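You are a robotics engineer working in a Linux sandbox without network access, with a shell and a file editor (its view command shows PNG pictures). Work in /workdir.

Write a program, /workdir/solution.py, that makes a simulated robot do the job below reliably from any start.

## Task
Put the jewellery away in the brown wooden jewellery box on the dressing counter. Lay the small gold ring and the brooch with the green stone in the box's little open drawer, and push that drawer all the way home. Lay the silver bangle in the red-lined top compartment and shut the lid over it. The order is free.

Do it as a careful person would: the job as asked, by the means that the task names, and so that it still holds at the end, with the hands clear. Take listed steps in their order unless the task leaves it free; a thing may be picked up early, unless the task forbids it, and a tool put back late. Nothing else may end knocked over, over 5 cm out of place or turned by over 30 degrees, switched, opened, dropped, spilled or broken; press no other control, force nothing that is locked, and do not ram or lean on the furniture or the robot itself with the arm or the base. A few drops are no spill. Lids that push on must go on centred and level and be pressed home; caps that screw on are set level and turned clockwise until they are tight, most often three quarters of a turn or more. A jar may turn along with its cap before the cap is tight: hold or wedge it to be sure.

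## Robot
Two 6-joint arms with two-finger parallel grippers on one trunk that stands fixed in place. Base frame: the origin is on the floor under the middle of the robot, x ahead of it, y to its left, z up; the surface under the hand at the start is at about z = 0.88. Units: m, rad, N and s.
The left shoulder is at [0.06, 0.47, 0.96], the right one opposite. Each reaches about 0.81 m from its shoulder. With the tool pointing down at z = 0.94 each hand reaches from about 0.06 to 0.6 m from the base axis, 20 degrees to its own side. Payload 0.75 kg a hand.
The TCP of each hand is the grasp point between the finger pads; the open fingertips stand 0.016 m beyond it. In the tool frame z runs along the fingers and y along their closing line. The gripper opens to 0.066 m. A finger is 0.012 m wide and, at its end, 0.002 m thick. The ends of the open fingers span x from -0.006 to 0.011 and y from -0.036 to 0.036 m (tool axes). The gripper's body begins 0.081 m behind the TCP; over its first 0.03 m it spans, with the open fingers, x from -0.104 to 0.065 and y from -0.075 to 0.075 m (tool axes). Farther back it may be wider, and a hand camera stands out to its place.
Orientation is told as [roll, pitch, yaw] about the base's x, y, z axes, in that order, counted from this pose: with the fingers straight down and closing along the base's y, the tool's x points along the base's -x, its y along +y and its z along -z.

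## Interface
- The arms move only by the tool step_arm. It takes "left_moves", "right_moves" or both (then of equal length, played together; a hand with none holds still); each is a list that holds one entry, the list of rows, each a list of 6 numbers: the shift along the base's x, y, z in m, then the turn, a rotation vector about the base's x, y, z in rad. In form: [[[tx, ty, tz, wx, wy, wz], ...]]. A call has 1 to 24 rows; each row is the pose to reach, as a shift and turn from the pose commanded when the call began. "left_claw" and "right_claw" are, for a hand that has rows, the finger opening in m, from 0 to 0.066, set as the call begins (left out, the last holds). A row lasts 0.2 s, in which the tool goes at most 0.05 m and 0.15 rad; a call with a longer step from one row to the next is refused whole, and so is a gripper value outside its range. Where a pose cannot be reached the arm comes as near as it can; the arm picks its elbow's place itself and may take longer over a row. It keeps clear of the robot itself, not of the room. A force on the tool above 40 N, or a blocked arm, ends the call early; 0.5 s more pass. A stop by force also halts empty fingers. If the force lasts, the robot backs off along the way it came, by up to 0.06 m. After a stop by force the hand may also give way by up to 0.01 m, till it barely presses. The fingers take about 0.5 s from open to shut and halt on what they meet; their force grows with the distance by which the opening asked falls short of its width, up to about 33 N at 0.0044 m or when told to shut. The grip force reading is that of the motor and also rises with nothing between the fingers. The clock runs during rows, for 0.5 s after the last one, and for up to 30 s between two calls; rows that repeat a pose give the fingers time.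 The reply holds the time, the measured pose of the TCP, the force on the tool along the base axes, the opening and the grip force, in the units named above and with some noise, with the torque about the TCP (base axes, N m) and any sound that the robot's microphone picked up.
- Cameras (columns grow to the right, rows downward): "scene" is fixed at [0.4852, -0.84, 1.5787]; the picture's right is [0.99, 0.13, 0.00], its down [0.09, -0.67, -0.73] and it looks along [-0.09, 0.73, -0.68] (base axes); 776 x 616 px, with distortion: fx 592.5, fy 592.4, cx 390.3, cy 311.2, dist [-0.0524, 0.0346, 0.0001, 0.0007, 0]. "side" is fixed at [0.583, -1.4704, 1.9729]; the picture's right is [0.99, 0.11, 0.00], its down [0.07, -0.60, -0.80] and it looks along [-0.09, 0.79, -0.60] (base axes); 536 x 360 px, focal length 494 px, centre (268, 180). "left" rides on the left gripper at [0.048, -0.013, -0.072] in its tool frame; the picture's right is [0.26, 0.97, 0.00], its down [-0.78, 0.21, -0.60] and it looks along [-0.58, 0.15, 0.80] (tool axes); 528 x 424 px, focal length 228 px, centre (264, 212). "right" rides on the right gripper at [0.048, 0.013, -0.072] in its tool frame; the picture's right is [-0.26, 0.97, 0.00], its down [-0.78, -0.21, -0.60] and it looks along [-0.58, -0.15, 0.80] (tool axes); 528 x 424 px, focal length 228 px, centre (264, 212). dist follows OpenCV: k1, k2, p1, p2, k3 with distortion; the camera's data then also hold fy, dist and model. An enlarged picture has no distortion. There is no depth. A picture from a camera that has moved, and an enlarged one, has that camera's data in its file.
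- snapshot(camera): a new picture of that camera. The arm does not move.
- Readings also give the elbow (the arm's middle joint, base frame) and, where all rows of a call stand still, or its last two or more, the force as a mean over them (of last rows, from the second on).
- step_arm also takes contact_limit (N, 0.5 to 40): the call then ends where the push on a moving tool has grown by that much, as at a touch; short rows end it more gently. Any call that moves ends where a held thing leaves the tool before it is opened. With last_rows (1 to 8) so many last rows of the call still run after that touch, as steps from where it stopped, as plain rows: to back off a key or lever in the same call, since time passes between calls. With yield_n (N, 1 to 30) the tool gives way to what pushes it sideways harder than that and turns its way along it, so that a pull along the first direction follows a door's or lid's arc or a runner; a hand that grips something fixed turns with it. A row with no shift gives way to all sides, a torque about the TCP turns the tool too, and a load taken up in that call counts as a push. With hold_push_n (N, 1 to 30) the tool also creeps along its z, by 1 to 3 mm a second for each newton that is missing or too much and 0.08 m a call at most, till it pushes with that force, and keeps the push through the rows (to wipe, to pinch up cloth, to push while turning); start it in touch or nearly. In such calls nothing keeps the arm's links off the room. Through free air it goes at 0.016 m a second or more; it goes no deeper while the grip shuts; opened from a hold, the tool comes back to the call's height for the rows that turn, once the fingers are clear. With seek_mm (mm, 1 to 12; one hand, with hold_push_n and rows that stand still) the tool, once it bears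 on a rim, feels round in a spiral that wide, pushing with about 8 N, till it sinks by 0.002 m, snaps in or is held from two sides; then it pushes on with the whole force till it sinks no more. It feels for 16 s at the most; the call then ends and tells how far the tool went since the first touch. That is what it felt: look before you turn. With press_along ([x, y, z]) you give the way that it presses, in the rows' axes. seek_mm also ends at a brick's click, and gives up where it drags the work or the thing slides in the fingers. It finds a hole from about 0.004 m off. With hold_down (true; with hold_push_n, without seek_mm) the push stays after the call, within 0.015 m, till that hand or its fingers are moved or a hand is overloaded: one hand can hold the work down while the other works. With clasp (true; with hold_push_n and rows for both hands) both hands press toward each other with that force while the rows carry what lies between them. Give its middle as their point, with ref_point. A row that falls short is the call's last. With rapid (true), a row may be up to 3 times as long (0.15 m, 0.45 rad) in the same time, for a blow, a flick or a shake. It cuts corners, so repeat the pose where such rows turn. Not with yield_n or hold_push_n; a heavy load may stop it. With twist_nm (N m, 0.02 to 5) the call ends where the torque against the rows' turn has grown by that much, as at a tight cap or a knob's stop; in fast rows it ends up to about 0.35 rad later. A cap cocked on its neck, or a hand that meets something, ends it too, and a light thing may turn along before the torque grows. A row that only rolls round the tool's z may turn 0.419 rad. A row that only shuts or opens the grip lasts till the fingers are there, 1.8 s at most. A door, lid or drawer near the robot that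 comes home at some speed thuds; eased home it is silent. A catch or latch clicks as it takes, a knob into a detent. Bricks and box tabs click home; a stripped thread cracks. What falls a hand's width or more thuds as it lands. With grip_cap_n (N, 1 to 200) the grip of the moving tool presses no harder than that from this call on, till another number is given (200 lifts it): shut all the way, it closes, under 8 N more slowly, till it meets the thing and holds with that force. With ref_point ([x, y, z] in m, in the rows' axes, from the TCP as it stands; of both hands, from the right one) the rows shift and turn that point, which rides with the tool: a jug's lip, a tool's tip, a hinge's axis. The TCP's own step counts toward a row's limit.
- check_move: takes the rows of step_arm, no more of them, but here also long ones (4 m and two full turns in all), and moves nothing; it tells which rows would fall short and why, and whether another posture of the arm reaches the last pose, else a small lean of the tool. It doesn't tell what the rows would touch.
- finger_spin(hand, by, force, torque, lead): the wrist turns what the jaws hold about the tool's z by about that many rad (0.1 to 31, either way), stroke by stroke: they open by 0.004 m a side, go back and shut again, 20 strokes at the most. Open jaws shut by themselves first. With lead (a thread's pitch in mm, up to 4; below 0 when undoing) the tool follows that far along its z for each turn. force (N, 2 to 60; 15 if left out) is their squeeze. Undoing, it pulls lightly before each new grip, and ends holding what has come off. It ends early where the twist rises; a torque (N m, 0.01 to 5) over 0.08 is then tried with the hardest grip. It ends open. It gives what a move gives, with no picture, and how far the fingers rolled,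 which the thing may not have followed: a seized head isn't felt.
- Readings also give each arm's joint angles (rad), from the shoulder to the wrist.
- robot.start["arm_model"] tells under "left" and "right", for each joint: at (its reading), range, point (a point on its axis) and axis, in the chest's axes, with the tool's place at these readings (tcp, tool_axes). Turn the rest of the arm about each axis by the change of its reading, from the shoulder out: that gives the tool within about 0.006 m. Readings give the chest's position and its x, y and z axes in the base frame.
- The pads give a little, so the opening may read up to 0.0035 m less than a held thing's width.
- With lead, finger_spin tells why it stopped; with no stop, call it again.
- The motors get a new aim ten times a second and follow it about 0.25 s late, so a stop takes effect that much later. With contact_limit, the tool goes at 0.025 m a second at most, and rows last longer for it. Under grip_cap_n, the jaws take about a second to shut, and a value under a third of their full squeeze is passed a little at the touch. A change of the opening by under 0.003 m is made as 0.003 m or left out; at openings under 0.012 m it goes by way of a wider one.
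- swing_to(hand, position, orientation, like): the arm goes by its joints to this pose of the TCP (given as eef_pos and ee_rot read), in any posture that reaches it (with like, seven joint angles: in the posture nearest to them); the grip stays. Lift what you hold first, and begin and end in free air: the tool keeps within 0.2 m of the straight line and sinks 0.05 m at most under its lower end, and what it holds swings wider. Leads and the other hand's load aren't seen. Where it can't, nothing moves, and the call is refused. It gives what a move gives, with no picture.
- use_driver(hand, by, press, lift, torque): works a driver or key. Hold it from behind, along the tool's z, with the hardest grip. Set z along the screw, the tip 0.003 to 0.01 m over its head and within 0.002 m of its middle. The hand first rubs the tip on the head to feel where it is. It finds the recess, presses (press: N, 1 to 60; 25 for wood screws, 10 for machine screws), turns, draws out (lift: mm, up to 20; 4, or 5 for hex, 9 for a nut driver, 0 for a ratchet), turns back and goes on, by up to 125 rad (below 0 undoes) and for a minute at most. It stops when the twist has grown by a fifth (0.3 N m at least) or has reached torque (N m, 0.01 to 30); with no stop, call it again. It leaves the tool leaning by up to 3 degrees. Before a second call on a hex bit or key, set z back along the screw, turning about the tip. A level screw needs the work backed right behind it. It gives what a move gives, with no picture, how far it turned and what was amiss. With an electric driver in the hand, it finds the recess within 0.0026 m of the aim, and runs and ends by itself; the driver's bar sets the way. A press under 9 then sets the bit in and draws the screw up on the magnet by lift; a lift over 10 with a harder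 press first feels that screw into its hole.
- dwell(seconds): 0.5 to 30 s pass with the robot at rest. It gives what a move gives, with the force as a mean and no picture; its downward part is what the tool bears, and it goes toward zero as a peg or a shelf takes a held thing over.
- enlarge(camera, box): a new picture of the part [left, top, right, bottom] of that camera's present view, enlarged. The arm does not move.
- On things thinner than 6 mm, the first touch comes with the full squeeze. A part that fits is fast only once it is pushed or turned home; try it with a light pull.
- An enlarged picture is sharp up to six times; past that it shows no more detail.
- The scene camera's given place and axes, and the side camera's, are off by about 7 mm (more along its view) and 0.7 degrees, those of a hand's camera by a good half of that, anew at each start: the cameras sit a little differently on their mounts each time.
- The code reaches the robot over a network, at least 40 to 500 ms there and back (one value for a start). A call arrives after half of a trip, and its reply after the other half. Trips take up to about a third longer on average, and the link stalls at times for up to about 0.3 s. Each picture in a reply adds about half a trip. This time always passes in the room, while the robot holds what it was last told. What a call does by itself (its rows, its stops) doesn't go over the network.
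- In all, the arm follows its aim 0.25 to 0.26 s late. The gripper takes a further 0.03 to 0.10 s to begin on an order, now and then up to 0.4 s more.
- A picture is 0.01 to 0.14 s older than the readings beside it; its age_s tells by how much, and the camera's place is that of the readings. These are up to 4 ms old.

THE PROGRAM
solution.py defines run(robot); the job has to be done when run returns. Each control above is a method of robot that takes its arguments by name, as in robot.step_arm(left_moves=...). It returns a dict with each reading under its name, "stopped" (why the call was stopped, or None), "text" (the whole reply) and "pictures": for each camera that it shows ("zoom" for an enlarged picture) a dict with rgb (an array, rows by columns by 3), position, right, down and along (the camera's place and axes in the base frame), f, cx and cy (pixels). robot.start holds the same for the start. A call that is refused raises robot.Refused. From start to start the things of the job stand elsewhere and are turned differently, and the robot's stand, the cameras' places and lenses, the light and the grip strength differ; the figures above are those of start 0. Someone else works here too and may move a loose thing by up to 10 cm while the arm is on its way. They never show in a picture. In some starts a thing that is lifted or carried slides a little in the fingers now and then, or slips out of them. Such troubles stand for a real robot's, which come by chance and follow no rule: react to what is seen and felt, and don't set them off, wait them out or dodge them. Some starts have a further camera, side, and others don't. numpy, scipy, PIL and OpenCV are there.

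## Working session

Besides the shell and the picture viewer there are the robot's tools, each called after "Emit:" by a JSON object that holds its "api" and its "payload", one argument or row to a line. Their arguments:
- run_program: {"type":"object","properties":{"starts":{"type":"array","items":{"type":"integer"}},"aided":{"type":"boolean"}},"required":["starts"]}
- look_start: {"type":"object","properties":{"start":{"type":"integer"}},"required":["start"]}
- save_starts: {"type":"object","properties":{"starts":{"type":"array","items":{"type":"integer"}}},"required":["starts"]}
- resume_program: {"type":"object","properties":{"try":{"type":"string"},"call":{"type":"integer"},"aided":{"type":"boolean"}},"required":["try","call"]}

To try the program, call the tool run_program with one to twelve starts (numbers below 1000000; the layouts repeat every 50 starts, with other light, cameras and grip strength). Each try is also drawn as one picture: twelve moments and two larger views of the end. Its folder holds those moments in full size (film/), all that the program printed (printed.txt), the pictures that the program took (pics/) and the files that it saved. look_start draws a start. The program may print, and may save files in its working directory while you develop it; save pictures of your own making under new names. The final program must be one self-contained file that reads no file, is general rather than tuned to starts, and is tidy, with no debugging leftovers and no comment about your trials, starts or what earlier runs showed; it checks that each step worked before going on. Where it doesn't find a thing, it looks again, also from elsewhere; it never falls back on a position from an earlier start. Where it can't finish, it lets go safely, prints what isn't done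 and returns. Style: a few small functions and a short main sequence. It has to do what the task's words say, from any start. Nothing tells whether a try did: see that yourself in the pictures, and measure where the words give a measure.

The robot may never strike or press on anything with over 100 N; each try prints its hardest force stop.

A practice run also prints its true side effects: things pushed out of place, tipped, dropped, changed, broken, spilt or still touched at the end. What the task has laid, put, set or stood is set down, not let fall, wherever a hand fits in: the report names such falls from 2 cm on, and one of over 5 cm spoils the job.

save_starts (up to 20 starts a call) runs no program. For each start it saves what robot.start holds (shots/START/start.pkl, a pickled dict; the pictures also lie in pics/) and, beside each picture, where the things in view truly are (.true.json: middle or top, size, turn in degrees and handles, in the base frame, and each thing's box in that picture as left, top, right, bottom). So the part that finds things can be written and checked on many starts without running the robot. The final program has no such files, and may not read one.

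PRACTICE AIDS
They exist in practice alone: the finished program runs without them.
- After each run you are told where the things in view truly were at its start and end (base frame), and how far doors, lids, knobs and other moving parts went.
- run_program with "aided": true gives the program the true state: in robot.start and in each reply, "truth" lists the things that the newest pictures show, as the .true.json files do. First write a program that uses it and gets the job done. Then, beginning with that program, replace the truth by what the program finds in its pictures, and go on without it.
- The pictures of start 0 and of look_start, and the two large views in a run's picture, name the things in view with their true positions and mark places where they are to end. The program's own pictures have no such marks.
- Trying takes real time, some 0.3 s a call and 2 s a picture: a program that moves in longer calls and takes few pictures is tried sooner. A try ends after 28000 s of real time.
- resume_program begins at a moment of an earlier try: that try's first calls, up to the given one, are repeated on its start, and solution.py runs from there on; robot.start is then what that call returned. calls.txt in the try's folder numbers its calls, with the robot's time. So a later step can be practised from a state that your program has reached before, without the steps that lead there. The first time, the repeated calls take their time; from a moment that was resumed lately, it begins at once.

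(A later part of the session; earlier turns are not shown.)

```bash
cd /workdir; cp -r src src_v10; cat src/10_head.py src/20_pictures.py src/30_box.py
```

```text
"""Put the jewellery away: ring and brooch into the drawer, bangle into the top, both shut.

The fixed camera finds the box, the pieces and the clutter. Each hand then learns where it truly is
by fitting a model of the box to its own camera's pictures. Hand poses and paths are chosen by a
search for reach and clearance. A piece goes to the left hand by way of the counter where the right
one cannot reach into the box.

Poses are (p, R): the point between the fingertips and the tool's axes. The box's own frame has its
origin on the counter under its middle, x toward its front and z up.
"""
from contextlib import suppress
from copy import copy
from dataclasses import astuple, dataclass, replace
from functools import partial
from itertools import dropwhile

import cv2
import numpy as np
from scipy import ndimage, signal
from scipy.spatial.transform import Rotation

COUNTER = 0.88
UP = np.array([0.0, 0.0, 1.0])


class Trouble(Exception):
    """A step did not work; the main sequence looks afresh and tries again."""


def turn(vector):
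    """Rotation matrices of rotation vectors."""
    vector = np.asarray(vector, float)
    return Rotation.from_rotvec(vector.reshape(-1, 3)).as_matrix().reshape(vector.shape + (3,))


def about(axis, angle):
    """Rotation matrices about the x (0), y (1) or z (2) axis."""
    return turn(np.multiply.outer(angle, np.eye(3)[axis]))


def norm(vector):
    return np.linalg.norm(vector, axis=-1)


def grid(*axes):
    """All combinations of the values, one to a row."""
    return np.stack(np.meshgrid(*axes, indexing="ij"), -1).reshape(-1, len(axes))


def circle(count):
    """Level unit vectors all round."""
    return about(2, np.arange(count) * 2 * np.pi / count)[:, :, 0]


# ---------------------------------------------------------------- pictures

@dataclass
class View:
    """A picture with its pinhole camera. Its layers are log brightness, log red/green, log green/blue."""
    layers: np.ndarray
    p: np.ndarray
    R: np.ndarray
    f: float
    centre: np.ndarray
    clear: np.ndarray

    def project(self, points):
        local = (points - self.p) @ self.R
        return self.centre + self.f * local[..., :2] / np.maximum(local[..., 2:], 1e-3)

    def rays(self, pixels):
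        flat = (pixels - self.centre) / self.f
        return np.concatenate([flat, np.ones_like(flat[..., :1])], -1) @ self.R.T

    def sample(self, image, pixels, outside=0.0):
        """Values of an image at an array of pixels (rows, columns, 2)."""
        at = np.clip(pixels - 0.5, -9, 9999).astype(np.float32)
        return cv2.remap(image, at, None, cv2.INTER_LINEAR, borderValue=outside)

    def frame(self, middle, radius):
        """The part of the picture that shows a level circle: left, top, right, bottom."""
        pixels = self.project(middle + radius * circle(8))
        return np.clip(np.r_[pixels.min(0), pixels.max(0)], 0, self.clear.shape[::-1] * 2).astype(int).tolist()

    def from_above(self, low, size, step):
        """The level plane through the corner low, indexed [x, y]: its layers and where it is seen."""
        cells = np.stack(np.meshgrid(*[np.arange(0, s, step) for s in size], [0.0], indexing="ij"), -1)
        pixels = self.project(low + cells[:, :, 0])
        shrink = self.f * step / norm(low + [size[0] / 2, size[1] / 2, 0] - self.p)
        layers = cv2.GaussianBlur(self.layers, (0, 0), max(0.35 * shrink, 0.3))
        return self.sample(layers, pixels), self.sample(self.clear, pixels) > 0.99


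def whiteness(rgb):
    """The colour cast of a picture, from its bright parts that are not burnt out."""
    pixels = rgb[::3, ::3].reshape(-1, 3).astype(np.float32)
    pixels = pixels[(pixels.min(1) > 0.7 * pixels.max(1)) & (pixels.min(1) > 110) & (pixels.max(1) < 250)]
    return np.median(pixels / pixels.mean(1, keepdims=True), 0) if len(pixels) > 100 else np.ones(3, np.float32)


def make_view(picture, white=None):
    rgb, f, cx, cy = (picture[key] for key in ("rgb", "f", "cx", "cy"))
    if picture.get("dist") is not None:
        given, wanted = (np.array([[f, 0, cx - 0.5], [0, fy, cy - 0.5], [0, 0, 1]]) for fy in (picture["fy"], f))
        rgb = cv2.undistort(rgb, given, np.array(picture["dist"]), None, wanted)
    white = whiteness(rgb) if white is None else white
    colour = cv2.GaussianBlur(rgb.astype(np.float32), (0, 0), 0.6) / white + 8
    logs = np.log(colour)
    layers = np.dstack([np.log(colour.mean(2)), logs[..., 0] - logs[..., 1], logs[..., 1] - logs[..., 2]])
    axes = Rotation.from_matrix(np.array([picture[key] for key in ("right", "down", "along")]).T).as_matrix()
    return View(layers, np.array(picture["position"], float), axes, f, np.array([cx, cy]),
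                np.ones(rgb.shape[:2], np.float32))


def ramp(value, low, high):
    """0 at low, 1 at high."""
    return np.clip((value - low) / (high - low), 0, 1)


def strongest_steps(strength, offsets, reach):
    """For each row of edge strengths along a line: the place and height of its best peak near the middle."""
    rows = np.arange(len(strength))
    peak = np.clip((strength * np.exp(-0.5 * (offsets / reach) ** 2)).argmax(1), 1, len(offsets) - 2)
    before, top, after = (strength[rows, peak + k] for k in (-1, 0, 1))
    part = np.clip(0.5 * (before - after) / np.minimum(before - 2 * top + after, -1e-9), -0.5, 0.5)
    return offsets[peak] + part * (offsets[1] - offsets[0]), top


def refine(state, spread, aim, find_edges, reaches):
    """Adjust a state so that model points fall on the edges found for them, as a Kalman update.

    aim(state, points) gives their pixels; find_edges(state, reach) gives the points, the edges' pixels
    and normals, and how many were looked for. Returns the state, its spread and the share that fit.
    """
    prior, firmness, count = state, np.linalg.inv(spread), len(state)
    for reach in reaches:
        points, pixels, normals, sought = find_edges(state, reach)
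        if len(points) < 15:
            return prior, spread, 0.0
        noise = max(reach / 4, 0.8)
        for _ in range(3):
            miss = ((pixels - aim(state, points)) * normals).sum(1)
            slopes = np.array([(aim(state + 1e-5 * e, points) - aim(state, points)) for e in np.eye(count)])
            slopes = (slopes * normals).sum(2).T / 1e-5
            change = np.zeros(count)
            for width in (4, 2, 1, 1, 1):
                weights = 1 / (1 + ((miss - slopes @ change) / (width * noise)) ** 2) ** 2 / (4 * noise) ** 2
                total = firmness + slopes.T @ (slopes * weights[:, None])
                change = np.linalg.solve(total, slopes.T @ (weights * miss) + firmness @ (prior - state))
            state = state + change
    return state, np.linalg.inv(total), (np.abs(miss - slopes @ change) < 1.5).sum() / sought


# ---------------------------------------------------------------- the box

WOOD, LINING = 1, 2
HINGE = np.array([-0.048, 0.0, 0.069])
DRAWER_FLOOR, DRAWER_RIM, TOP_FLOOR, LID_TOP, FRONT = 0.011, 0.032, 0.039, 0.0775, 0.0485
DRAWER_OUT, KNOB, LID_UP = 0.06, 0.015, np.radians(85)
KNOB_END = np.array([FRONT + KNOB, 0, 0.02])
NARROWING = (20, 14, 9, 6, 4, 3)


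@dataclass
class Box:
    """Where the box stands, how far its drawer is out and how far its lid is up."""
    x: float
    y: float
    yaw: float
    drawer: float = DRAWER_OUT
    lid: float = LID_UP

    @property
    def axes(self):
        return about(2, self.yaw)

    @property
    def covered(self):
        return self.lid < 0.1

    @property
    def state(self):
        return np.array(astuple(self))

    def within_stops(self):
        return replace(self, drawer=np.clip(self.drawer, 0, DRAWER_OUT), lid=np.clip(self.lid, 0, LID_UP))

    def variants(self):
        """The box with its drawer and lid in other states."""
        return [replace(self, drawer=out, lid=lid) for out, lid in grid(np.linspace(0, DRAWER_OUT, 5), [0, LID_UP])]

    def world(self, local):
        return np.asarray(local) @ self.axes.T + [self.x, self.y, COUNTER]

    def local(self, points):
        return (points - np.array([self.x, self.y, COUNTER])) @ self.axes

    def parts(self):
        """Blocks as (middle, half size, axes, material): the two floors, the walls, the drawer, its knob, the lid."""
        def block(xs, ys, zs, material=WOOD, axes=np.eye(3), origin=0):
            low, high = np.array([xs, ys, zs]).T
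            return self.world(origin + axes @ (low + high) / 2), (high - low) / 2, self.axes @ axes, material

        deep, wide, face, tray = (-0.048, 0.048), (-0.08, 0.08), FRONT + self.drawer, (-0.072, 0.072)
        return [block((-0.042, 0.042), (-0.074, 0.074), (0.03, TOP_FLOOR), LINING),
                block((0, face), tray, (0.007, DRAWER_FLOOR)),
                block(deep, wide, (0, 0.03)),
                block((-0.048, -0.042), wide, (0, 0.068)),
                block((0.042, 0.048), wide, (0.03, 0.068)),
                block(deep, (-0.08, -0.074), (0, 0.068)),
                block(deep, (0.074, 0.08), (0, 0.068)),
                block((face - 0.004, face), tray, (0.007, DRAWER_RIM)),
                block((0, face), (-0.072, -0.068), (0.007, DRAWER_RIM)),
                block((0, face), (0.068, 0.072), (0.007, DRAWER_RIM)),
                block((face, face + KNOB), (-0.004, 0.004), (0.016, 0.024)),
                block((0.0025, 0.1015), (-0.0795, 0.0795), (0.0005, 0.0085), WOOD, about(1, -self.lid), HINGE)]

    def cast(self, origin, rays):
        """Depth and material (0 for none) of what each ray meets first."""
        depth, materials = np.full(len(rays), np.inf), np.zeros(len(rays), int)
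        for middle, half, axes, material in self.parts():
            start, pace = (origin - middle) @ axes, 1 / (rays @ axes + 1e-12)
            a, b = (-half - start) * pace, (half - start) * pace
            enter, leave = np.minimum(a, b).max(1), np.maximum(a, b).min(1)
            hit = (enter < leave) & (enter > 0) & (enter < depth)
            depth[hit], materials[hit] = enter[hit], material
        return depth, materials

    def height_under(self, middle, radius):
        """The height over the counter of the topmost surface under a level circle."""
        origins = np.r_[middle[:2], COUNTER + 0.085] + radius * circle(32)
        return max(0.085 - self.cast(origins, np.tile(-UP, (32, 1)))[0].min(), 0.0)

    def distance(self, points):
        """Signed distance of points from the box. Where pieces may lie, it is taken to be somewhat lower."""
        blocks = self.parts()[2:]
        if self.covered:
            blocks[-1] = self.world([0.0028, 0, 0.035]), np.array([0.0508, 0.08, 0.035]), self.axes, WOOD
        flat, best = points.reshape(-1, 3), np.full(points.size // 3, np.inf)
        near = norm(flat - self.world([0.02, 0, 0.06])) < 0.25
        close = flat[near].astype(np.float32)
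        for middle, half, axes, _ in blocks:
            x, y, z = (np.abs((close - np.float32(middle)) @ np.float32(axes)) - np.float32(half)).T
            outside = np.sqrt(np.maximum(x, 0) ** 2 + np.maximum(y, 0) ** 2 + np.maximum(z, 0) ** 2)
            best[near] = np.minimum(best[near], outside + np.minimum(np.maximum(np.maximum(x, y), z), 0))
        return np.minimum(best, 0.1).reshape(points.shape[:-1])

    def outline(self, view):
        """Points where wood borders on something else in a view: the points, outward normals, parts."""
        points, ways, owners = [], [], []
        for number, (middle, half, axes, _) in enumerate(self.parts()):
            for k in np.flatnonzero(half > 0.0035):
                ends = [[-h, h] for h in half]
                ends[k] = np.linspace(-half[k], half[k], max(int(half[k] / 0.0015), 7))[1:-1]
                points.append(middle + grid(*ends) @ axes.T)
                ways.append(np.tile(axes[:, k], (len(points[-1]), 1)))
                owners.append(np.full(len(points[-1]), number))
        points, ways, owners = (np.concatenate(a) for a in (points, ways, owners))
        pixels, depth = view.project(points), (points - view.p) @ view.R[:, 2]
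        normals = (view.project(points + 1e-4 * ways) - pixels)[:, ::-1] * [1, -1]
        normals /= norm(normals)[:, None] + 1e-12
        (near_a, a), (near_b, b) = (self.cast(view.p, view.rays(pixels + s * normals)) for s in (0.03, -0.03))
        keep = ((a == WOOD) != (b == WOOD)) & (np.abs(np.minimum(near_a, near_b) - depth) < 0.001)
        return points[keep], (normals * np.where(a == WOOD, -1, 1)[:, None])[keep], owners[keep]


def wood_and_lining(view):
    _, red, yellow = np.moveaxis(view.layers, 2, 0)
    lining = ramp(red - 1.5 * yellow, 0.2, 0.45) * ramp(view.layers[..., 0], 4.9, 4.7)
    return ramp(yellow, 0.08, 0.3) * ramp(red, 0.05, 0.18) * (1 - lining), lining


def box_edges(view, box, wood, reach):
    """Search across the box's outline for the wood's edge: points, their parts, pixels, normals, number sought."""
    points, normals, owners = box.outline(view)
    if not len(points):
        return points, owners, normals, normals, 1
    offsets = np.arange(-reach - 2, reach + 2.1, 0.5)
    pixels = view.project(points)
    lines = pixels[:, None] + offsets[:, None] * normals[:, None]
    clear = view.sample(view.clear, lines) > 0.99
    strength = -ndimage.gaussian_filter1d(view.sample(wood, lines), 2, order=1, axis=1)
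    if reach < 7:
        slope = ndimage.gaussian_filter1d(view.sample(np.exp(view.layers[..., 0]), lines), 1.5, order=1, axis=1)
        strength = np.where(ndimage.maximum_filter1d(strength, 5, axis=1) > 0.02, strength + np.abs(slope) / 60, 0)
    shift, height = strongest_steps(strength * clear, offsets, reach)
    sought = clear[:, len(offsets) // 2]
    good = sought & (height > 0.035)
    return points[good], owners[good], (pixels + shift[:, None] * normals)[good], normals[good], max(sought.sum(), 1)


def match_box(view, box, wood, lining, reach):
    """Slide the box's picture over a view by up to reach pixels: the best score and that shift."""
    corners = view.project(np.array([m + (grid(*[[-1, 1]] * 3) * h) @ a.T for m, h, a, _ in box.parts()]))
    limit = np.array(wood.shape[::-1])
    low, high = np.clip(corners.min((0, 1)), -20, limit), np.clip(corners.max((0, 1)), 0, limit + 20)
    step = max((high - low).max() / 45, 1.0)
    count = int(reach / step) + 1
    xs, ys = (np.arange(low[k] - (count + 4) * step, high[k] + (count + 4) * step, step) for k in (0, 1))
    pixels = np.dstack(np.meshgrid(xs, ys))
    inner = pixels[count:-count, count:-count]
    material = box.cast(view.p, view.rays(inner.reshape(-1, 2)))[1].reshape(inner.shape[:2])
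    rim = ndimage.binary_dilation(material > 0, iterations=3) & (material == 0)
    score = 0
    for image, kind in ((wood, WOOD), (lining, LINING)):
        seen = view.sample(cv2.GaussianBlur((image - 0.3) * view.clear, (0, 0), step / 2), pixels)
        pattern = np.where(material == kind, 1.0, np.where((material > 0) | rim, -0.5, 0.0))
        score = score + cv2.matchTemplate(seen, pattern.astype(np.float32), cv2.TM_CCORR)
    row, column = np.unravel_index(score.argmax(), score.shape)
    return score.max() / max((material > 0).sum(), 1), (np.array([column, row]) - count) * step


def overlap(box, view):
    """How well the box's wood and lining agree with the colours in a view, 0 to 1."""
    left, top, right, bottom = view.frame(box.world([0.02, 0, 0.07]), 0.15)
    pixels = np.dstack(np.meshgrid(np.linspace(left, right, 80), np.linspace(top, bottom, 80)))
    material = box.cast(view.p, view.rays(pixels.reshape(-1, 2)))[1].reshape(80, 80)
    seen = ramp(np.array([view.sample(image, pixels) for image in wood_and_lining(view)]), 0.05, 0.3)
    due, clear = np.array([material == WOOD, material == LINING]), view.sample(view.clear, pixels)
    return (np.minimum(seen, due) * clear).sum() / max((np.maximum(seen, due) * clear).sum(), 1)


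def slide(view, box, shift):
    """The box moved over the counter so that its picture shifts by so many pixels."""
    middle = box.world([0, 0, 0.05])
    ray = view.rays(view.project(middle) + shift)
    x, y, _ = view.p + ray * (middle[2] - view.p[2]) / ray[2]
    return replace(box, x=x, y=y)


def search_box(view, like, swing):
    """The rough pose of the box anywhere in a view: turned by up to swing against like, with its drawer and lid."""
    wood, lining = wood_and_lining(view)
    low, step = np.array([0.12, -0.6, COUNTER + 0.05]), 0.005
    above = replace(view, layers=np.dstack([wood, lining, wood]).astype(np.float32)).from_above(low, (0.5, 1.2), step)[0]
    heat = cv2.GaussianBlur(above[..., 0] + 3 * above[..., 1], (0, 0), 8)
    peaks = np.argwhere((heat == ndimage.maximum_filter(heat, 21)) & (heat > 0.5 * heat.max()))
    best = (-1, like)
    for cell in sorted(peaks, key=lambda c: -heat[tuple(c)])[:3]:
        x, y = low[:2] + cell * step
        for yaw in like.yaw + np.linspace(-swing, swing, 2 * int(swing / 0.2) + 1):
            box = replace(like, x=x, y=y, yaw=yaw)
            score, shift = match_box(view, box, wood, lining, 0.07 * view.f / norm(box.world(0 * UP) - view.p))
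            if score > best[0]:
                best = (score, slide(view, box, shift))
    return best[1]


def fit_outline(unpack, state, spread, reaches):
    """Fit a state, of which unpack makes a box and a view, to the box's outline in that view.

    The longest reaches slide the box's whole picture. Returns what refine does; wrong colours lessen the share.
    """
    wood, lining = wood_and_lining(unpack(state)[1])

    def find_edges(state, reach):
        box, view = unpack(state)
        if reach > 30:
            points, _, owners = box.outline(view)
            pixels = view.project(points) + match_box(view, box, wood, lining, reach)[1]
            edges = pixels, np.eye(2)[np.arange(len(points)) % 2], len(points)
        else:
            points, owners, *edges = box_edges(view, box, wood, reach)
        middles, _, axes, _ = map(np.array, zip(*box.parts()))
        return np.c_[np.einsum("ni,nij->nj", points - middles[owners], axes[owners]), owners], *edges

    def aim(state, points):
        box, view = unpack(state)
        middles, _, axes, _ = map(np.array, zip(*box.parts()))
        owners = points[:, 3].astype(int)
        return view.project(middles[owners] + np.einsum("nij,nj->ni", axes[owners], points[:, :3]))

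    state, spread, share = refine(state, spread, aim, find_edges, reaches)
    return state, spread, share * ramp(overlap(*unpack(state)), 0.1, 0.55)


def fit_box(view, box):
    """Fit the box to a fixed camera's view, which may be a little off itself. Also gives the share that fits."""
    anchor = box.world([0, 0, 0.05])

    def unpack(state):
        swing = turn(state[5:8])
        return Box(*state[:5]), replace(view, R=swing @ view.R, p=anchor + (1 + state[8]) * swing @ (view.p - anchor))

    spread = np.diag(np.array([0.02, 0.02, 0.2, 0.002, 0.02, 0.008, 0.008, 1e-4, 0.008]) ** 2)
    state, _, share = fit_outline(unpack, np.r_[box.state, 0, 0, 0, 0], spread, NARROWING)
    return Box(*state[:5]).within_stops(), share


def drawer_by_knob(view, box):
    """How far a drawer that is nearly home stands out, as told by the end of its brass knob."""
    outs = np.arange(-0.006, 0.016, 0.00025)
    spots = box.world(KNOB_END + grid(outs, np.linspace(-0.0025, 0.0025, 4), [0])).reshape(len(outs), -1, 3)
    light, red, yellow = np.moveaxis(view.sample(view.layers, view.project(spots)), 2, 0)
    brass = (np.exp(light) * (red + yellow)).mean(1)
    end = outs[ndimage.gaussian_filter1d(brass, 3, order=1, mode="nearest").argmin()]
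    ahead, *others = box.local(view.p) - KNOB_END
    return end - 0.004 * abs(ahead) / norm(others)
```

```bash
cd /workdir; cat src/40_pieces.py src/50_arm.py
```

```text
# ---------------------------------------------------------------- the pieces

@dataclass(frozen=True)
class Kind:
    """A piece's sizes: outer radius, half height, width where it is gripped, grip point's way from the middle."""
    name: str
    radius: float
    half: float
    width: float
    offset: float

    def fits(self, opening):
        """Whether the shut fingers may have this piece between them."""
        return 0.8 * self.width - 0.002 < opening < self.width + 0.003


RING = Kind("ring", 0.0125, 0.003, 0.025, 0.0)
BROOCH = Kind("brooch", 0.0175, 0.003, 0.035, 0.0)
BANGLE = Kind("bangle", 0.0365, 0.0045, 0.009, 0.032)
# A circle on each piece, by radius and height; how many mm beside it a picture has edges and has none; how surely that tells its size.
RIMS = {RING: (0.0093, 0.003, [-3, 3], [-4.2, 4.2], 0.015),
        BROOCH: (0.0172, 0.0055, [0, 0], [-1.3, 1.3], 0.015),
        BANGLE: (0.0302, 0.0045, [-3, -1, 1, 3], [-5.6, -4.8, 4.8, 5.6], 0.045)}


def likeness(kind, layers, seen, step):
    """For each cell of a view from above, 0 to 1: how much it looks like the middle of that piece.

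    A piece is told by edges that run round it at its radii, given here in mm, and by its colours.
    """
    layers = cv2.GaussianBlur(layers * np.float32([0.5, 1, 1]), (0, 0), 0.0006 / step)
    seen = ndimage.binary_erosion(seen, iterations=2).astype(np.float32)
    along, across = np.gradient(layers, step * 1000, axis=(0, 1))
    power = (along ** 2 + across ** 2).sum(2)
    grain = ((along + 1j * across) ** 2).sum(2) / (power + 0.02 ** 2)
    light, red, yellow, busy = *np.moveaxis(layers, 2, 0), np.log(np.sqrt(power) + 0.015)
    count = int((kind.radius + 0.008) / step)
    ticks = np.arange(-count, count + 1) * step * 1000
    offsets = ticks[:, None] + 1j * ticks

    def mean(image, inner, outer, twist=0):
        band = ramp(np.minimum(np.abs(offsets) - inner, outer - np.abs(offsets)), -0.5, 0.5)
        total = signal.fftconvolve(image * seen, band * np.exp(-1j * twist * np.angle(offsets)), "same").real
        return total / np.maximum(signal.fftconvolve(seen, band, "same"), band.sum() / 2.5)

    def roundness(*radii):
        return (mean(grain, *radii, 2) + 2 * mean(grain ** 2 / (np.abs(grain) + 1e-6), *radii, 4)) / 3

    if kind is RING:
        gold = mean(yellow, 7, 12)
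        marks = [ramp(0.7 * roundness(10.5, 13) + 0.3 * roundness(5, 7.5), 0.12, 0.5),
                 ramp(gold, 0.1, 0.22),
                 ramp(gold - mean(yellow, 14.5, 18), -0.15, 0.15),
                 ramp(gold - mean(yellow, 0, 4), -0.3, -0.05),
                 ramp(mean(red, 7, 12) - mean(red, 0, 4), 0.55, 0.3),
                 ramp(mean(busy, 6, 13) - mean(busy, 15.5, 20), 0.2, 0.9)]
    elif kind is BROOCH:
        copper, stone, around = mean(red, 9, 16), mean(red, 0, 4.5), mean(busy, 20.5, 25)
        dark = ramp(mean(light, 20.5, 25) - mean(light, 0, 14), 0.5, 0.8)
        face = (ramp(copper - stone, 0.05, 0.25) * ramp(stone, 0.25, 0.1) * ramp(mean(yellow, 0, 4.5), 0, 0.12)
                * ramp(mean(busy, 8, 18) - around, 0.2, 0.7))
        back = (ramp(mean(red, 0, 14), 0.1, 0.22) * np.maximum(ramp(mean(yellow, 0, 14), 0.12, 0.25), dark)
                * ramp(mean(busy, 15.5, 18.5) - np.maximum(around, mean(busy, 5, 13) - 0.3), 0.2, 0.7))
        marks = [ramp(roundness(16, 18.5), 0.1, 0.45), ramp(copper, 0.03, 0.15), np.maximum(face, 0.8 * back)]
    else:
        marks = [ramp(np.minimum(roundness(27.5, 31), roundness(33, 36)), 0.15, 0.65),
                 ramp(np.abs(mean(red, 29, 35)) + np.abs(mean(yellow, 29, 35)), 0.8, 0.55),
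                 ramp(norm(np.dstack([mean(c, 12, 25) - mean(c, 39, 44) for c in (light, red, yellow)])), 1.2, 0.3) / 2 + 0.5]
    return np.prod(marks, 0)


def spot_piece(view, kind, middle, reach, step=0.001):
    """The likeliest places of a piece within reach (x, y) of a point, at its height: [(score, place), ...]."""
    half = np.asarray(reach) + kind.radius + np.array([0.006, 0.006])
    low = middle - np.r_[half, 0]
    score = cv2.GaussianBlur(likeness(kind, *view.from_above(low, 2 * half, step), step), (0, 0), 0.0008 / step)
    found = []
    for cell in np.argwhere((score == ndimage.maximum_filter(score, int(0.03 / step))) & (score > 0.05)):
        near = tuple(slice(max(c - int(0.005 / step), 0), c + int(0.005 / step) + 1) for c in cell)
        exact = ndimage.center_of_mass(np.maximum(score[near] - 0.75 * score[tuple(cell)], 0))
        found.append((float(score[tuple(cell)]), low + step * np.r_[exact[0] + near[0].start, exact[1] + near[1].start, 0]))
    return sorted(found, key=lambda pair: -pair[0])


def range_piece(view, kind, place):
    """Where a piece that is seen toward a place rests, as told by its apparent size, and the doubt of that."""
    radius, height, sharp, calm, doubt = RIMS[kind]
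    middle, ways = place + kind.half * UP, circle(32)
    scale = 0.001 * view.f / norm(middle - view.p)
    layers = cv2.GaussianBlur(view.layers * np.float32([0.5, 1, 1]), (0, 0), max(0.25 * scale, 0.5))
    busy = np.log(np.sqrt((np.stack(np.gradient(layers, axis=(0, 1))) ** 2).sum((0, 3))) + np.float32(0.06 / scale))
    aside = np.cross(np.cross(UP, ways), view.p - middle - radius * ways)
    points = radius * ways + 0.001 * np.reshape(sharp + calm, (-1, 1, 1)) * aside / norm(aside)[:, None]
    axes = np.array([(middle - view.p) / norm(middle - view.p), *view.R.T[:2]])
    for count, step in ((9, 0.003), (4, 0.001)):
        trials = middle + step * grid(range(-count, count + 1), *[np.linspace(-1.4, 1.4, 11)] * 2) @ axes
        pixels = view.project(trials[:, None] + points.reshape(-1, 3))
        edges, clear = (view.sample(image, pixels).reshape(len(trials), 2, -1, len(ways)) for image in (busy, view.clear))
        clear = clear.min((1, 2)) > 0.99
        middle = trials[(((edges[:, 0] - edges[:, 1]).sum(1) * clear).sum(1) / np.maximum(clear.sum(1), 10)).argmax()]
    return middle - height * UP, doubt * norm(middle - view.p)


def spot_on_edge(view, room, kind, around):
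    """Seek a piece on the bare counter by its coloured outline from above, which is oval where it leans or stands.

    Returns its middle and its axes, of which y is level and z faces away from the box; or None.
    """
    step, low, box = 0.001, np.r_[around[:2] - 0.11, COUNTER + 0.8 * kind.radius], room.box
    layers, seen = view.from_above(low, (0.22, 0.22), step)
    cells = low + step * grid(*map(range, seen.shape), [0])
    bare = ndimage.binary_erosion(seen & (box.cast(view.p, cells - view.p)[1] == 0).reshape(seen.shape), iterations=2)
    coloured = ndimage.binary_closing(bare & (layers[..., 1] + layers[..., 2] > 0.3), iterations=2)
    blobs, count = ndimage.label(ndimage.binary_opening(coloured))
    for blob in sorted((blobs == number + 1 for number in range(count)), key=lambda blob: -blob.sum()):
        points = cells[blob.ravel()]
        axes = np.linalg.eigh(np.cov(points.T))[1][:, 1:]
        least, most = (points @ axes).min(0), (points @ axes).max(0)
        width, length = most - least
        golden = layers[blob, 2].mean() > 0.15 and 0 < points[:, 0].mean() - room.front < 0.3
        if golden and abs(length / kind.width - 1) < 0.2 and width > 0.003:
            tilt = np.arccos(np.clip((width - 0.004) / (length - 0.004), 0, 1))
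            ray = axes @ (least + most) / 2 + low[2] * UP - view.p
            middle = view.p + ray * (COUNTER + max(kind.radius * np.sin(tilt), kind.half) - view.p[2]) / ray[2]
            out = max(axes[:, 0], -axes[:, 0], key=lambda way: box.distance(middle + 0.01 * way))
            return middle, about(2, np.arctan2(out[1], out[0])) @ about(1, tilt)
    return None


def snags(view, kind, place, ways):
    """For each level direction from a piece, the cost of what lies where a finger would come down."""
    step, half = 0.001, np.array([0.06, 0.06, 0.0])
    layers, seen = view.from_above(place - half + kind.half * UP, 2 * half[:2], step)
    steps = np.stack(np.gradient(cv2.GaussianBlur(layers, (0, 0), 1) * np.float32([0.5, 1, 1]), axis=(0, 1)), -1)
    busy = np.where(seen, ramp(np.sqrt((steps ** 2).sum((2, 3))), 0.015, 0.06), 0.3)
    out, aside = grid(kind.radius + np.arange(0.004, 0.0131, 0.001), np.arange(-0.007, 0.0071, 0.001)).T
    spots = half + ways[:, None] * out[:, None] + np.cross(UP, ways)[:, None] * aside[:, None]
    return 8 * ndimage.map_coordinates(busy, np.moveaxis(spots[..., :2] / step, -1, 0), order=1).mean(1)


@dataclass
class Load:
    """A piece in the hand: its middle and its axes in the tool's axes."""
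    kind: Kind
    middle: np.ndarray
    axes: np.ndarray

    def rim(self):
        return self.middle + self.kind.radius * circle(16) @ self.axes.T


# ---------------------------------------------------------------- the arms

UPPER_ARM, FOREARM = 0.30585, 0.3
TIP = np.array([0.0028, 0.0, 0.0155])
HAND = TIP + [0, 0, 0.1998]
DOWN = np.diag([-1.0, 1.0, -1.0])
FLANGE = about(1, np.pi / 2)
LOWEST = np.array([-2.0, -0.7, 0.4, -1.9, 0.35, -2.85])
HIGHEST = np.array([2.0, 1.35, 2.2, 1.9, 2.05, 2.85])
PARKED = np.array([0.9, -0.55, 1.85, 0, 1.7, 0])
# A joint rests short of its aim by its sag, and by its slack against the way it last went.
SAG = np.array([0, -0.021, -0.0055, 0, -0.0015, 0])
SLACK = np.array([0.002, 0.0175, 0.008, 0.0025, 0.003, 0.003])
SHOULDER_FRICTION = 4.5
# How much the error of the readings may change from one look to the next.
DRIFT = np.r_[np.full(6, 0.004), np.full(3, 0.0015)]
OPEN = 0.066
# Sections of a finger: way back from its tip, least and greatest x, inner and outer face from the pad.
FINGER = np.array([[0.0, -0.005, 0.005, 0.0, 0.0016],
                   [0.02, -0.012, 0.012, 0.002, 0.010],
                   [0.035, -0.018, 0.017, 0.003, 0.017],
                   [0.05, -0.024, 0.022, 0.0045, 0.022],
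                   [0.068, -0.031, 0.027, 0.006, 0.026],
                   [0.085, -0.031, 0.027, 0.0, 0.026]])


def forward(q):
    """Elbow, wrist and tip as seen from the shoulder, and the tool's axes, for joint angles."""
    upper = about(2, q[..., 0]) @ about(1, q[..., 1])
    fore = upper @ about(1, q[..., 2] - np.pi / 2)
    R = fore @ about(0, q[..., 3]) @ about(1, q[..., 4]) @ about(0, q[..., 5]) @ FLANGE
    elbow = UPPER_ARM * upper[..., 2]
    wrist = elbow + FOREARM * fore[..., 0]
    return elbow, wrist, wrist + R @ HAND, R


def point_arm(point, link):
    """The first three joints' angles that bring the end of a link on the elbow, given in the forearm's axes, to a point.

    Where that is out of reach, the link lines up with the upper arm.
    """
    (x, y, z), (ahead, aside, above) = np.moveaxis(point, -1, 0), np.moveaxis(link, -1, 0)
    out, length = np.sqrt(np.maximum(x * x + y * y - aside ** 2, 0)), np.hypot(ahead, above)
    bend = np.arccos(np.clip((out ** 2 + z * z - UPPER_ARM ** 2 - length ** 2) / (2 * UPPER_ARM * length), -1, 1))
    rise = np.arctan2(z, out) + np.arctan2(length * np.sin(bend), UPPER_ARM + length * np.cos(bend))
    return np.arctan2(y, x) - np.arctan2(aside, out), np.pi / 2 - rise, bend + np.arctan2(above, ahead)


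def inverse(p, R):
    """Joint angles for a pose as seen from the shoulder."""
    waist, shoulder, elbow = point_arm(p - R @ HAND, np.array([FOREARM, 0, 0]))
    M = about(1, np.pi / 2 - shoulder - elbow) @ about(2, -waist) @ R @ FLANGE.T
    return np.stack([waist, shoulder, elbow, np.arctan2(M[..., 1, 0], -M[..., 2, 0]),
                     np.arccos(np.clip(M[..., 0, 0], -1, 1)), np.arctan2(M[..., 0, 1], M[..., 0, 2])], -1)


def stiff_wristed(p, wrist):
    """Joint angles that bring the tip to p, as seen from the shoulder, with given angles of the wrist's three joints."""
    hand = about(0, wrist[..., 0]) @ about(1, wrist[..., 1]) @ about(0, wrist[..., 2]) @ FLANGE @ HAND
    return np.stack(np.broadcast_arrays(*point_arm(p, hand + [FOREARM, 0, 0]), *np.moveaxis(wrist, -1, 0)), -1)


def finger_points(opening, pitch):
    """Points on the corners of both fingers, from the tip, in the tool's axes: (2, n, 3)."""
    back = np.linspace(0, FINGER[-1, 0], int(FINGER[-1, 0] / pitch) + 1)
    least, most, inner, outer = (np.interp(back, FINGER[:, 0], column) for column in FINGER.T[1:])
    one = np.concatenate([np.c_[x, y + opening / 2, -back] for x in (least, most) for y in (inner, outer)])
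    return np.array([one, one * [1, -1, 1]])


def hand_balls(opening, pitch):
    """Balls that make up a hand: their middles, from the tip, in the tool's axes, and their radii."""
    fingers = finger_points(opening, pitch).reshape(-1, 3)
    groups = [(fingers, 0.0),
              (grid([-0.012, 0.008], np.linspace(-0.064, 0.064, 9), [-0.102]), 0.016),
              (grid([-0.022, 0.018], [-0.03, 0, 0.03], [-0.102]), 0.017),
              (grid([0.051], [-0.012, 0.012], [-0.098]), 0.017),
              (grid([-0.075, -0.098], [-0.011, 0.011], [-0.115, -0.138]), 0.019),
              (grid([0.0], [0.0], [-0.14, -0.175, -0.215]), 0.042)]
    return np.concatenate([g for g, _ in groups]), np.concatenate([np.full(len(g), r) for g, r in groups])


class Arm:
    """One arm. Its joint angles q and its base are the true ones, as far as the pictures have told them."""

    def __init__(self, robot, name):
        self.robot, self.name = robot, name
        self.side = 1 if name == "left" else -1
        self.shoulder = np.array([0.06, 0.47 * self.side, 0.96])
        self.rest = PARKED * [self.side, 1, 1, 1, 1, 1]
        self.forget()
        self.read(robot.start)
        self.aim, self.way, self.load, self.other, self.misses = self.reading, np.zeros(6), None, None, []
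        self.lens_given = np.array([0.0483, -0.0125 * self.side, -0.0729]) - TIP
        self.lens_axes = about(2, -0.2593 * self.side) @ about(1, -0.6397) @ about(2, np.pi / 2)
        self.lens, self.lens_share = self.lens_given, 0.5
        self.white = whiteness(robot.start["pictures"][name]["rgb"])
        self.find_lens(make_view(robot.start["pictures"][name], self.white))

    def forget(self):
        """Drop what was learnt of the readings' error: six joint angles and the base's place."""
        self.error, self.lag, self.knows_box = np.zeros(9), SAG, False
        self.spread = np.diag(np.r_[0.025, 0.02, 0.02, 0.06, 0.06, 0.06, 0.012, 0.012, 0.004] ** 2)

    @property
    def q(self):
        return self.reading + self.error[:6]

    @property
    def base(self):
        return self.shoulder + self.error[6:]

    @property
    def parked(self):
        return norm(self.q - self.rest) < 0.3

    def pose(self, q=None):
        _, _, p, R = forward(self.q if q is None else q)
        return self.base + p, R

    def joints(self, p, R):
        return inverse(p - self.base, R)

    def balls(self, q, opening, pitch):
        """Balls that make up the hand, its load and the forearm: their middles, radii and the margins they need."""
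        elbow, wrist, p, R = forward(q)
        hand, radii = hand_balls(opening, pitch)
        if self.load:
            hand, radii = np.r_[hand, self.load.rim()], np.r_[radii, 0 * self.load.rim()[:, 0]]
        margins = np.r_[np.clip(0.006 - 0.08 * hand[:, 2], 0.006, 0.02), np.full(8, 0.02)]
        forearm = wrist[..., None, :] + np.linspace(0.12, 1, 8)[:, None] * (elbow - wrist)[..., None, :]
        hand = p[..., None, :] + hand @ np.swapaxes(R, -1, -2)
        return self.base + np.concatenate([hand, forearm], -2), np.r_[radii, np.full(8, 0.04)], margins

    def read(self, reply):
        """Take in the readings. The bearing is the downward push, as told by the shoulder's torque beyond its friction."""
        R = Rotation.from_euler("xyz", reply[self.name + "_ee_rot"]).as_matrix() @ DOWN
        self.reading = inverse(reply[self.name + "_eef_pos"] + R @ TIP - self.shoulder, R)
        self.opening = reply[self.name + "_gripper_width"]
        self.force, lever = np.array(reply[self.name + "_contact_force"]), reply[self.name + "_eef_pos"] - self.shoulder
        moment = np.cross(lever, self.force) + reply[self.name + "_torque"]
        self.bearing = (-moment @ about(2, self.reading[0])[:, 1] - SHOULDER_FRICTION) / norm(lever[:2])

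    def reset_aim(self):
        """Command the present pose outright, if the robot allows it, so that the rows to come count from a known one."""
        _, _, p, R = forward(self.reading + self.lag)
        with suppress(self.robot.Refused):
            reply = self.robot.swing_to(hand=self.name, position=(self.shoulder + p - R @ TIP).tolist(),
                                        orientation=Rotation.from_matrix(R @ DOWN).as_euler("xyz").tolist())
            self.aim = self.reading + self.lag
            self.read(reply)

    def send(self, aims, **options):
        """Command joint angles, one set to a row."""
        for first in range(0, len(aims), 24):
            _, _, p, R = forward(np.r_[[self.aim], aims[first:first + 24]])
            p = p - R @ TIP
            rows = np.c_[p[1:] - p[0], Rotation.from_matrix(R[1:] @ R[0].T).as_rotvec()]
            reply = self.robot.step_arm(**{self.name + "_moves": [rows.tolist()]}, **options)
            self.aim = aims[first:first + 24][-1]
            self.read(reply)
            if reply["stopped"]:
                self.aim, self.way = self.reading, np.zeros(6)
                raise Trouble(f"the {self.name} arm was stopped: {reply['stopped']}")

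    def move(self, path, speed=1.0, learn=True):
        """Follow joint angles. The aim leads each joint by its friction and by the lag seen so far."""
        here, mark, aims = self.q, self.q, [self.aim]
        for q in path:
            moved = np.abs(q - mark) > 0.003
            self.way, mark = np.where(moved, np.sign(q - mark), self.way), np.where(moved, q, mark)
            lead = self.lag + SLACK * self.way - self.error[:6]
            aims.extend(np.linspace(here, q, 8) + lead)
            here = q
        _, _, p, R = forward(np.array(aims))
        turns = Rotation.from_matrix(R[1:] @ np.swapaxes(R[:-1], 1, 2)).magnitude()
        clock = np.r_[0, np.cumsum(np.maximum(norm(np.diff(p, axis=0)) / 0.045, turns / 0.14))] / speed
        ticks = np.linspace(0, clock[-1], int(clock[-1]) + 2)[1:]
        self.send(np.array([np.interp(ticks, clock, joint) for joint in np.transpose(aims)]).T)
        if norm(self.pose()[0] - self.pose(here)[0]) > 0.03:
            self.reset_aim()
            raise Trouble(f"the {self.name} arm fell short")
        if learn and self.bearing < 0:
            self.lag = np.clip(self.lag + 0.5 * (here - self.q), SAG - 0.025, SAG + 0.025)

    def go(self, p, R, within=0.003, tries=4):
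        """Go a short way to a pose and correct until the tip is within so much of it, or rests on something."""
        for _ in range(tries):
            self.move([self.joints(p, R)], 0.4)
            miss = norm((self.pose()[0] - p) * [1, 1, 0.6])
            if self.bearing > 0 and miss > 0.007:
                raise Trouble(f"something is in the {self.name} hand's way")
            if self.bearing > 0 or miss < within:
                break

    def lift(self, height):
        """Raise the tip straight up, or by the shoulder alone where that is out of reach."""
        p, R = self.pose()
        q = self.joints(p + height * UP, R)
        if np.minimum(q - LOWEST, HIGHEST - q).min() < -0.1:
            q = self.q - [0, height / norm((p - self.base)[:2]), 0, 0, 0, 0]
        self.move([q], 0.4, learn=False)

    def grip(self, opening):
        self.send(np.array([self.aim] * 2), **{self.name + "_claw": opening})

    def place_view(self, view, error):
        """A view of the hand camera put where it is for a given error of the readings."""
        _, _, p, R = forward(self.reading + error[:6])
        return replace(view, p=self.shoulder + error[6:] + p + R @ self.lens, R=R @ self.lens_axes)

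    def look(self, frame=None):
        """A view from the hand camera, or an enlarged part of it, with the fingers blanked out."""
        reply = self.robot.enlarge(camera=self.name, box=frame) if frame else self.robot.snapshot(camera=self.name)
        view = make_view(reply["pictures"]["zoom" if frame else self.name], self.white)
        R = view.R @ self.lens_axes.T
        self.reading = inverse(view.p - R @ self.lens_given - self.shoulder, R)
        if not frame and self.opening > OPEN - 0.002 and self.lens_share < 0.95:
            self.find_lens(view)
        on_hand = replace(view, p=self.lens, R=self.lens_axes)
        for finger in finger_points(self.opening, 0.017):
            hull = cv2.convexHull(on_hand.project(finger).astype(np.int32))
            cv2.fillConvexPoly(view.clear, hull, 0)
            cv2.polylines(view.clear, [hull], True, 0, int(view.f / 30))
        return self.place_view(view, self.error)

    def find_lens(self, view):
        """Learn where the camera sits on the hand from the edges of the dark, empty fingers. The best fit so far counts."""
        corners = np.array([[-0.0135, 0.0023, -0.0255], [-0.0049, 0, 0], [0.0049, 0, 0], [0.0049, 0.0015, 0],
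                            [0.0093, 0.0102, -0.0205]]) + [0, self.opening / 2, 0]
        lines = np.array([np.linspace(corners[a], corners[b], 16)[2:-2] for a, b in ((0, 1), (1, 2), (3, 4))])
        lines = np.concatenate([lines, lines[:, ::-1] * [1, -1, 1]])
        points, light = lines.reshape(-1, 3), np.exp(view.layers[..., 0])

        def aim(lens, points):
            return replace(view, p=lens, R=self.lens_axes).project(points)

        normals = np.gradient(aim(self.lens_given, lines), axis=1)[..., ::-1].reshape(-1, 2) * [1, -1]
        normals /= norm(normals)[:, None]

        def find_edges(lens, reach):
            pixels, offsets = aim(lens, points), np.arange(-reach - 2, reach + 2.1, 0.5)
            values = view.sample(light, pixels[:, None] + offsets[:, None] * normals[:, None])
            dark = ndimage.minimum_filter1d(values, 11, axis=1) < 65
            shift, height = strongest_steps(ndimage.gaussian_filter1d(values, 1.5, order=1, axis=1) * dark, offsets, reach)
            good = height > 6
            return points[good], (pixels + shift[:, None] * normals)[good], normals[good], len(good)

        trials = self.lens_given + grid(*[np.linspace(-0.014, 0.014, 21)] * 3)
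        bright = cv2.GaussianBlur(ramp(light, 45, 85), (0, 0), 2)
        outside, inside = (view.sample(bright, aim(trials[:, None], points) + step * normals) for step in (3, -3))
        rough = trials[(outside - inside).sum(1).argmax()]
        lens, _, share = refine(rough, np.eye(3) * 0.004 ** 2, aim, find_edges, (5, 4, 3))
        if share > self.lens_share:
            self.error[6:] -= self.knows_box * self.pose()[1] @ (lens - self.lens)
            self.lens, self.lens_share = lens, share

    def learn_height(self, point, doubt, height):
        """Correct the error of the readings by a point, seen from the hand, whose height is known. Returns where it then is."""
        p, R = self.pose()

        def carried(error):
            _, _, tip, axes = forward(self.reading + error[:6])
            return self.shoulder + error[6:] + tip + axes @ ((point - p) @ R)

        slopes = np.array([carried(self.error + 1e-5 * e)[2] - point[2] for e in np.eye(9)]) / 1e-5
        spread = self.spread + np.diag(DRIFT ** 2)
        gain = spread @ slopes / (slopes @ spread @ slopes + doubt ** 2)
        self.error, self.spread = self.error + gain * (height - point[2]), spread - np.outer(gain, slopes @ spread)
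        return carried(self.error)

    def see_box(self, view, room, others=()):
        """Fit the room's box to a view, and learn the error of the readings from it.

        It may be in one of the other states. Where it fits badly, it may have been shifted, or its lid may have fallen.
        """
        def unpack(state):
            return Box(*state[9:]), self.place_view(view, state[:9])

        def fit(box, play, reaches, doubt, least=0.4):
            spread = np.diag(np.r_[DRIFT, play] ** 2)
            spread[:9, :9] += self.spread
            state, spread, share = fit_outline(unpack, np.r_[self.error, box.state], spread, reaches)
            return [(share + overlap(*unpack(state)) - doubt, share, state, spread)] if share > least else []

        def best():
            return max(fits, key=lambda fit: fit[0])[1:]

        box, view = room.box, room.without_front(view)
        tight, loose, wide = [0.002, 0.002, 0.02, 0.004, 0.02], [0.03, 0.03, 0.15, 0.01, 0.1], (80,) + NARROWING
        fits = fit(box, tight, NARROWING if self.knows_box else wide, 0)
        for other in others:
            fits += fit(other, tight, NARROWING, 0.08)
        if not fits or best()[0] < 0.7:
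            for guess in (box, *(others or [replace(box, lid=0.0)])):
                fits += fit(guess, loose, wide, 0.15 if guess is box else 0.2, 0.65)
        if not fits:
            raise Trouble(f"the {self.name} hand does not see the box where it was")
        _, state, spread = best()
        self.error, self.spread, self.knows_box = state[:9], spread[:9, :9], True
        return Box(*state[9:]).within_stops()
```

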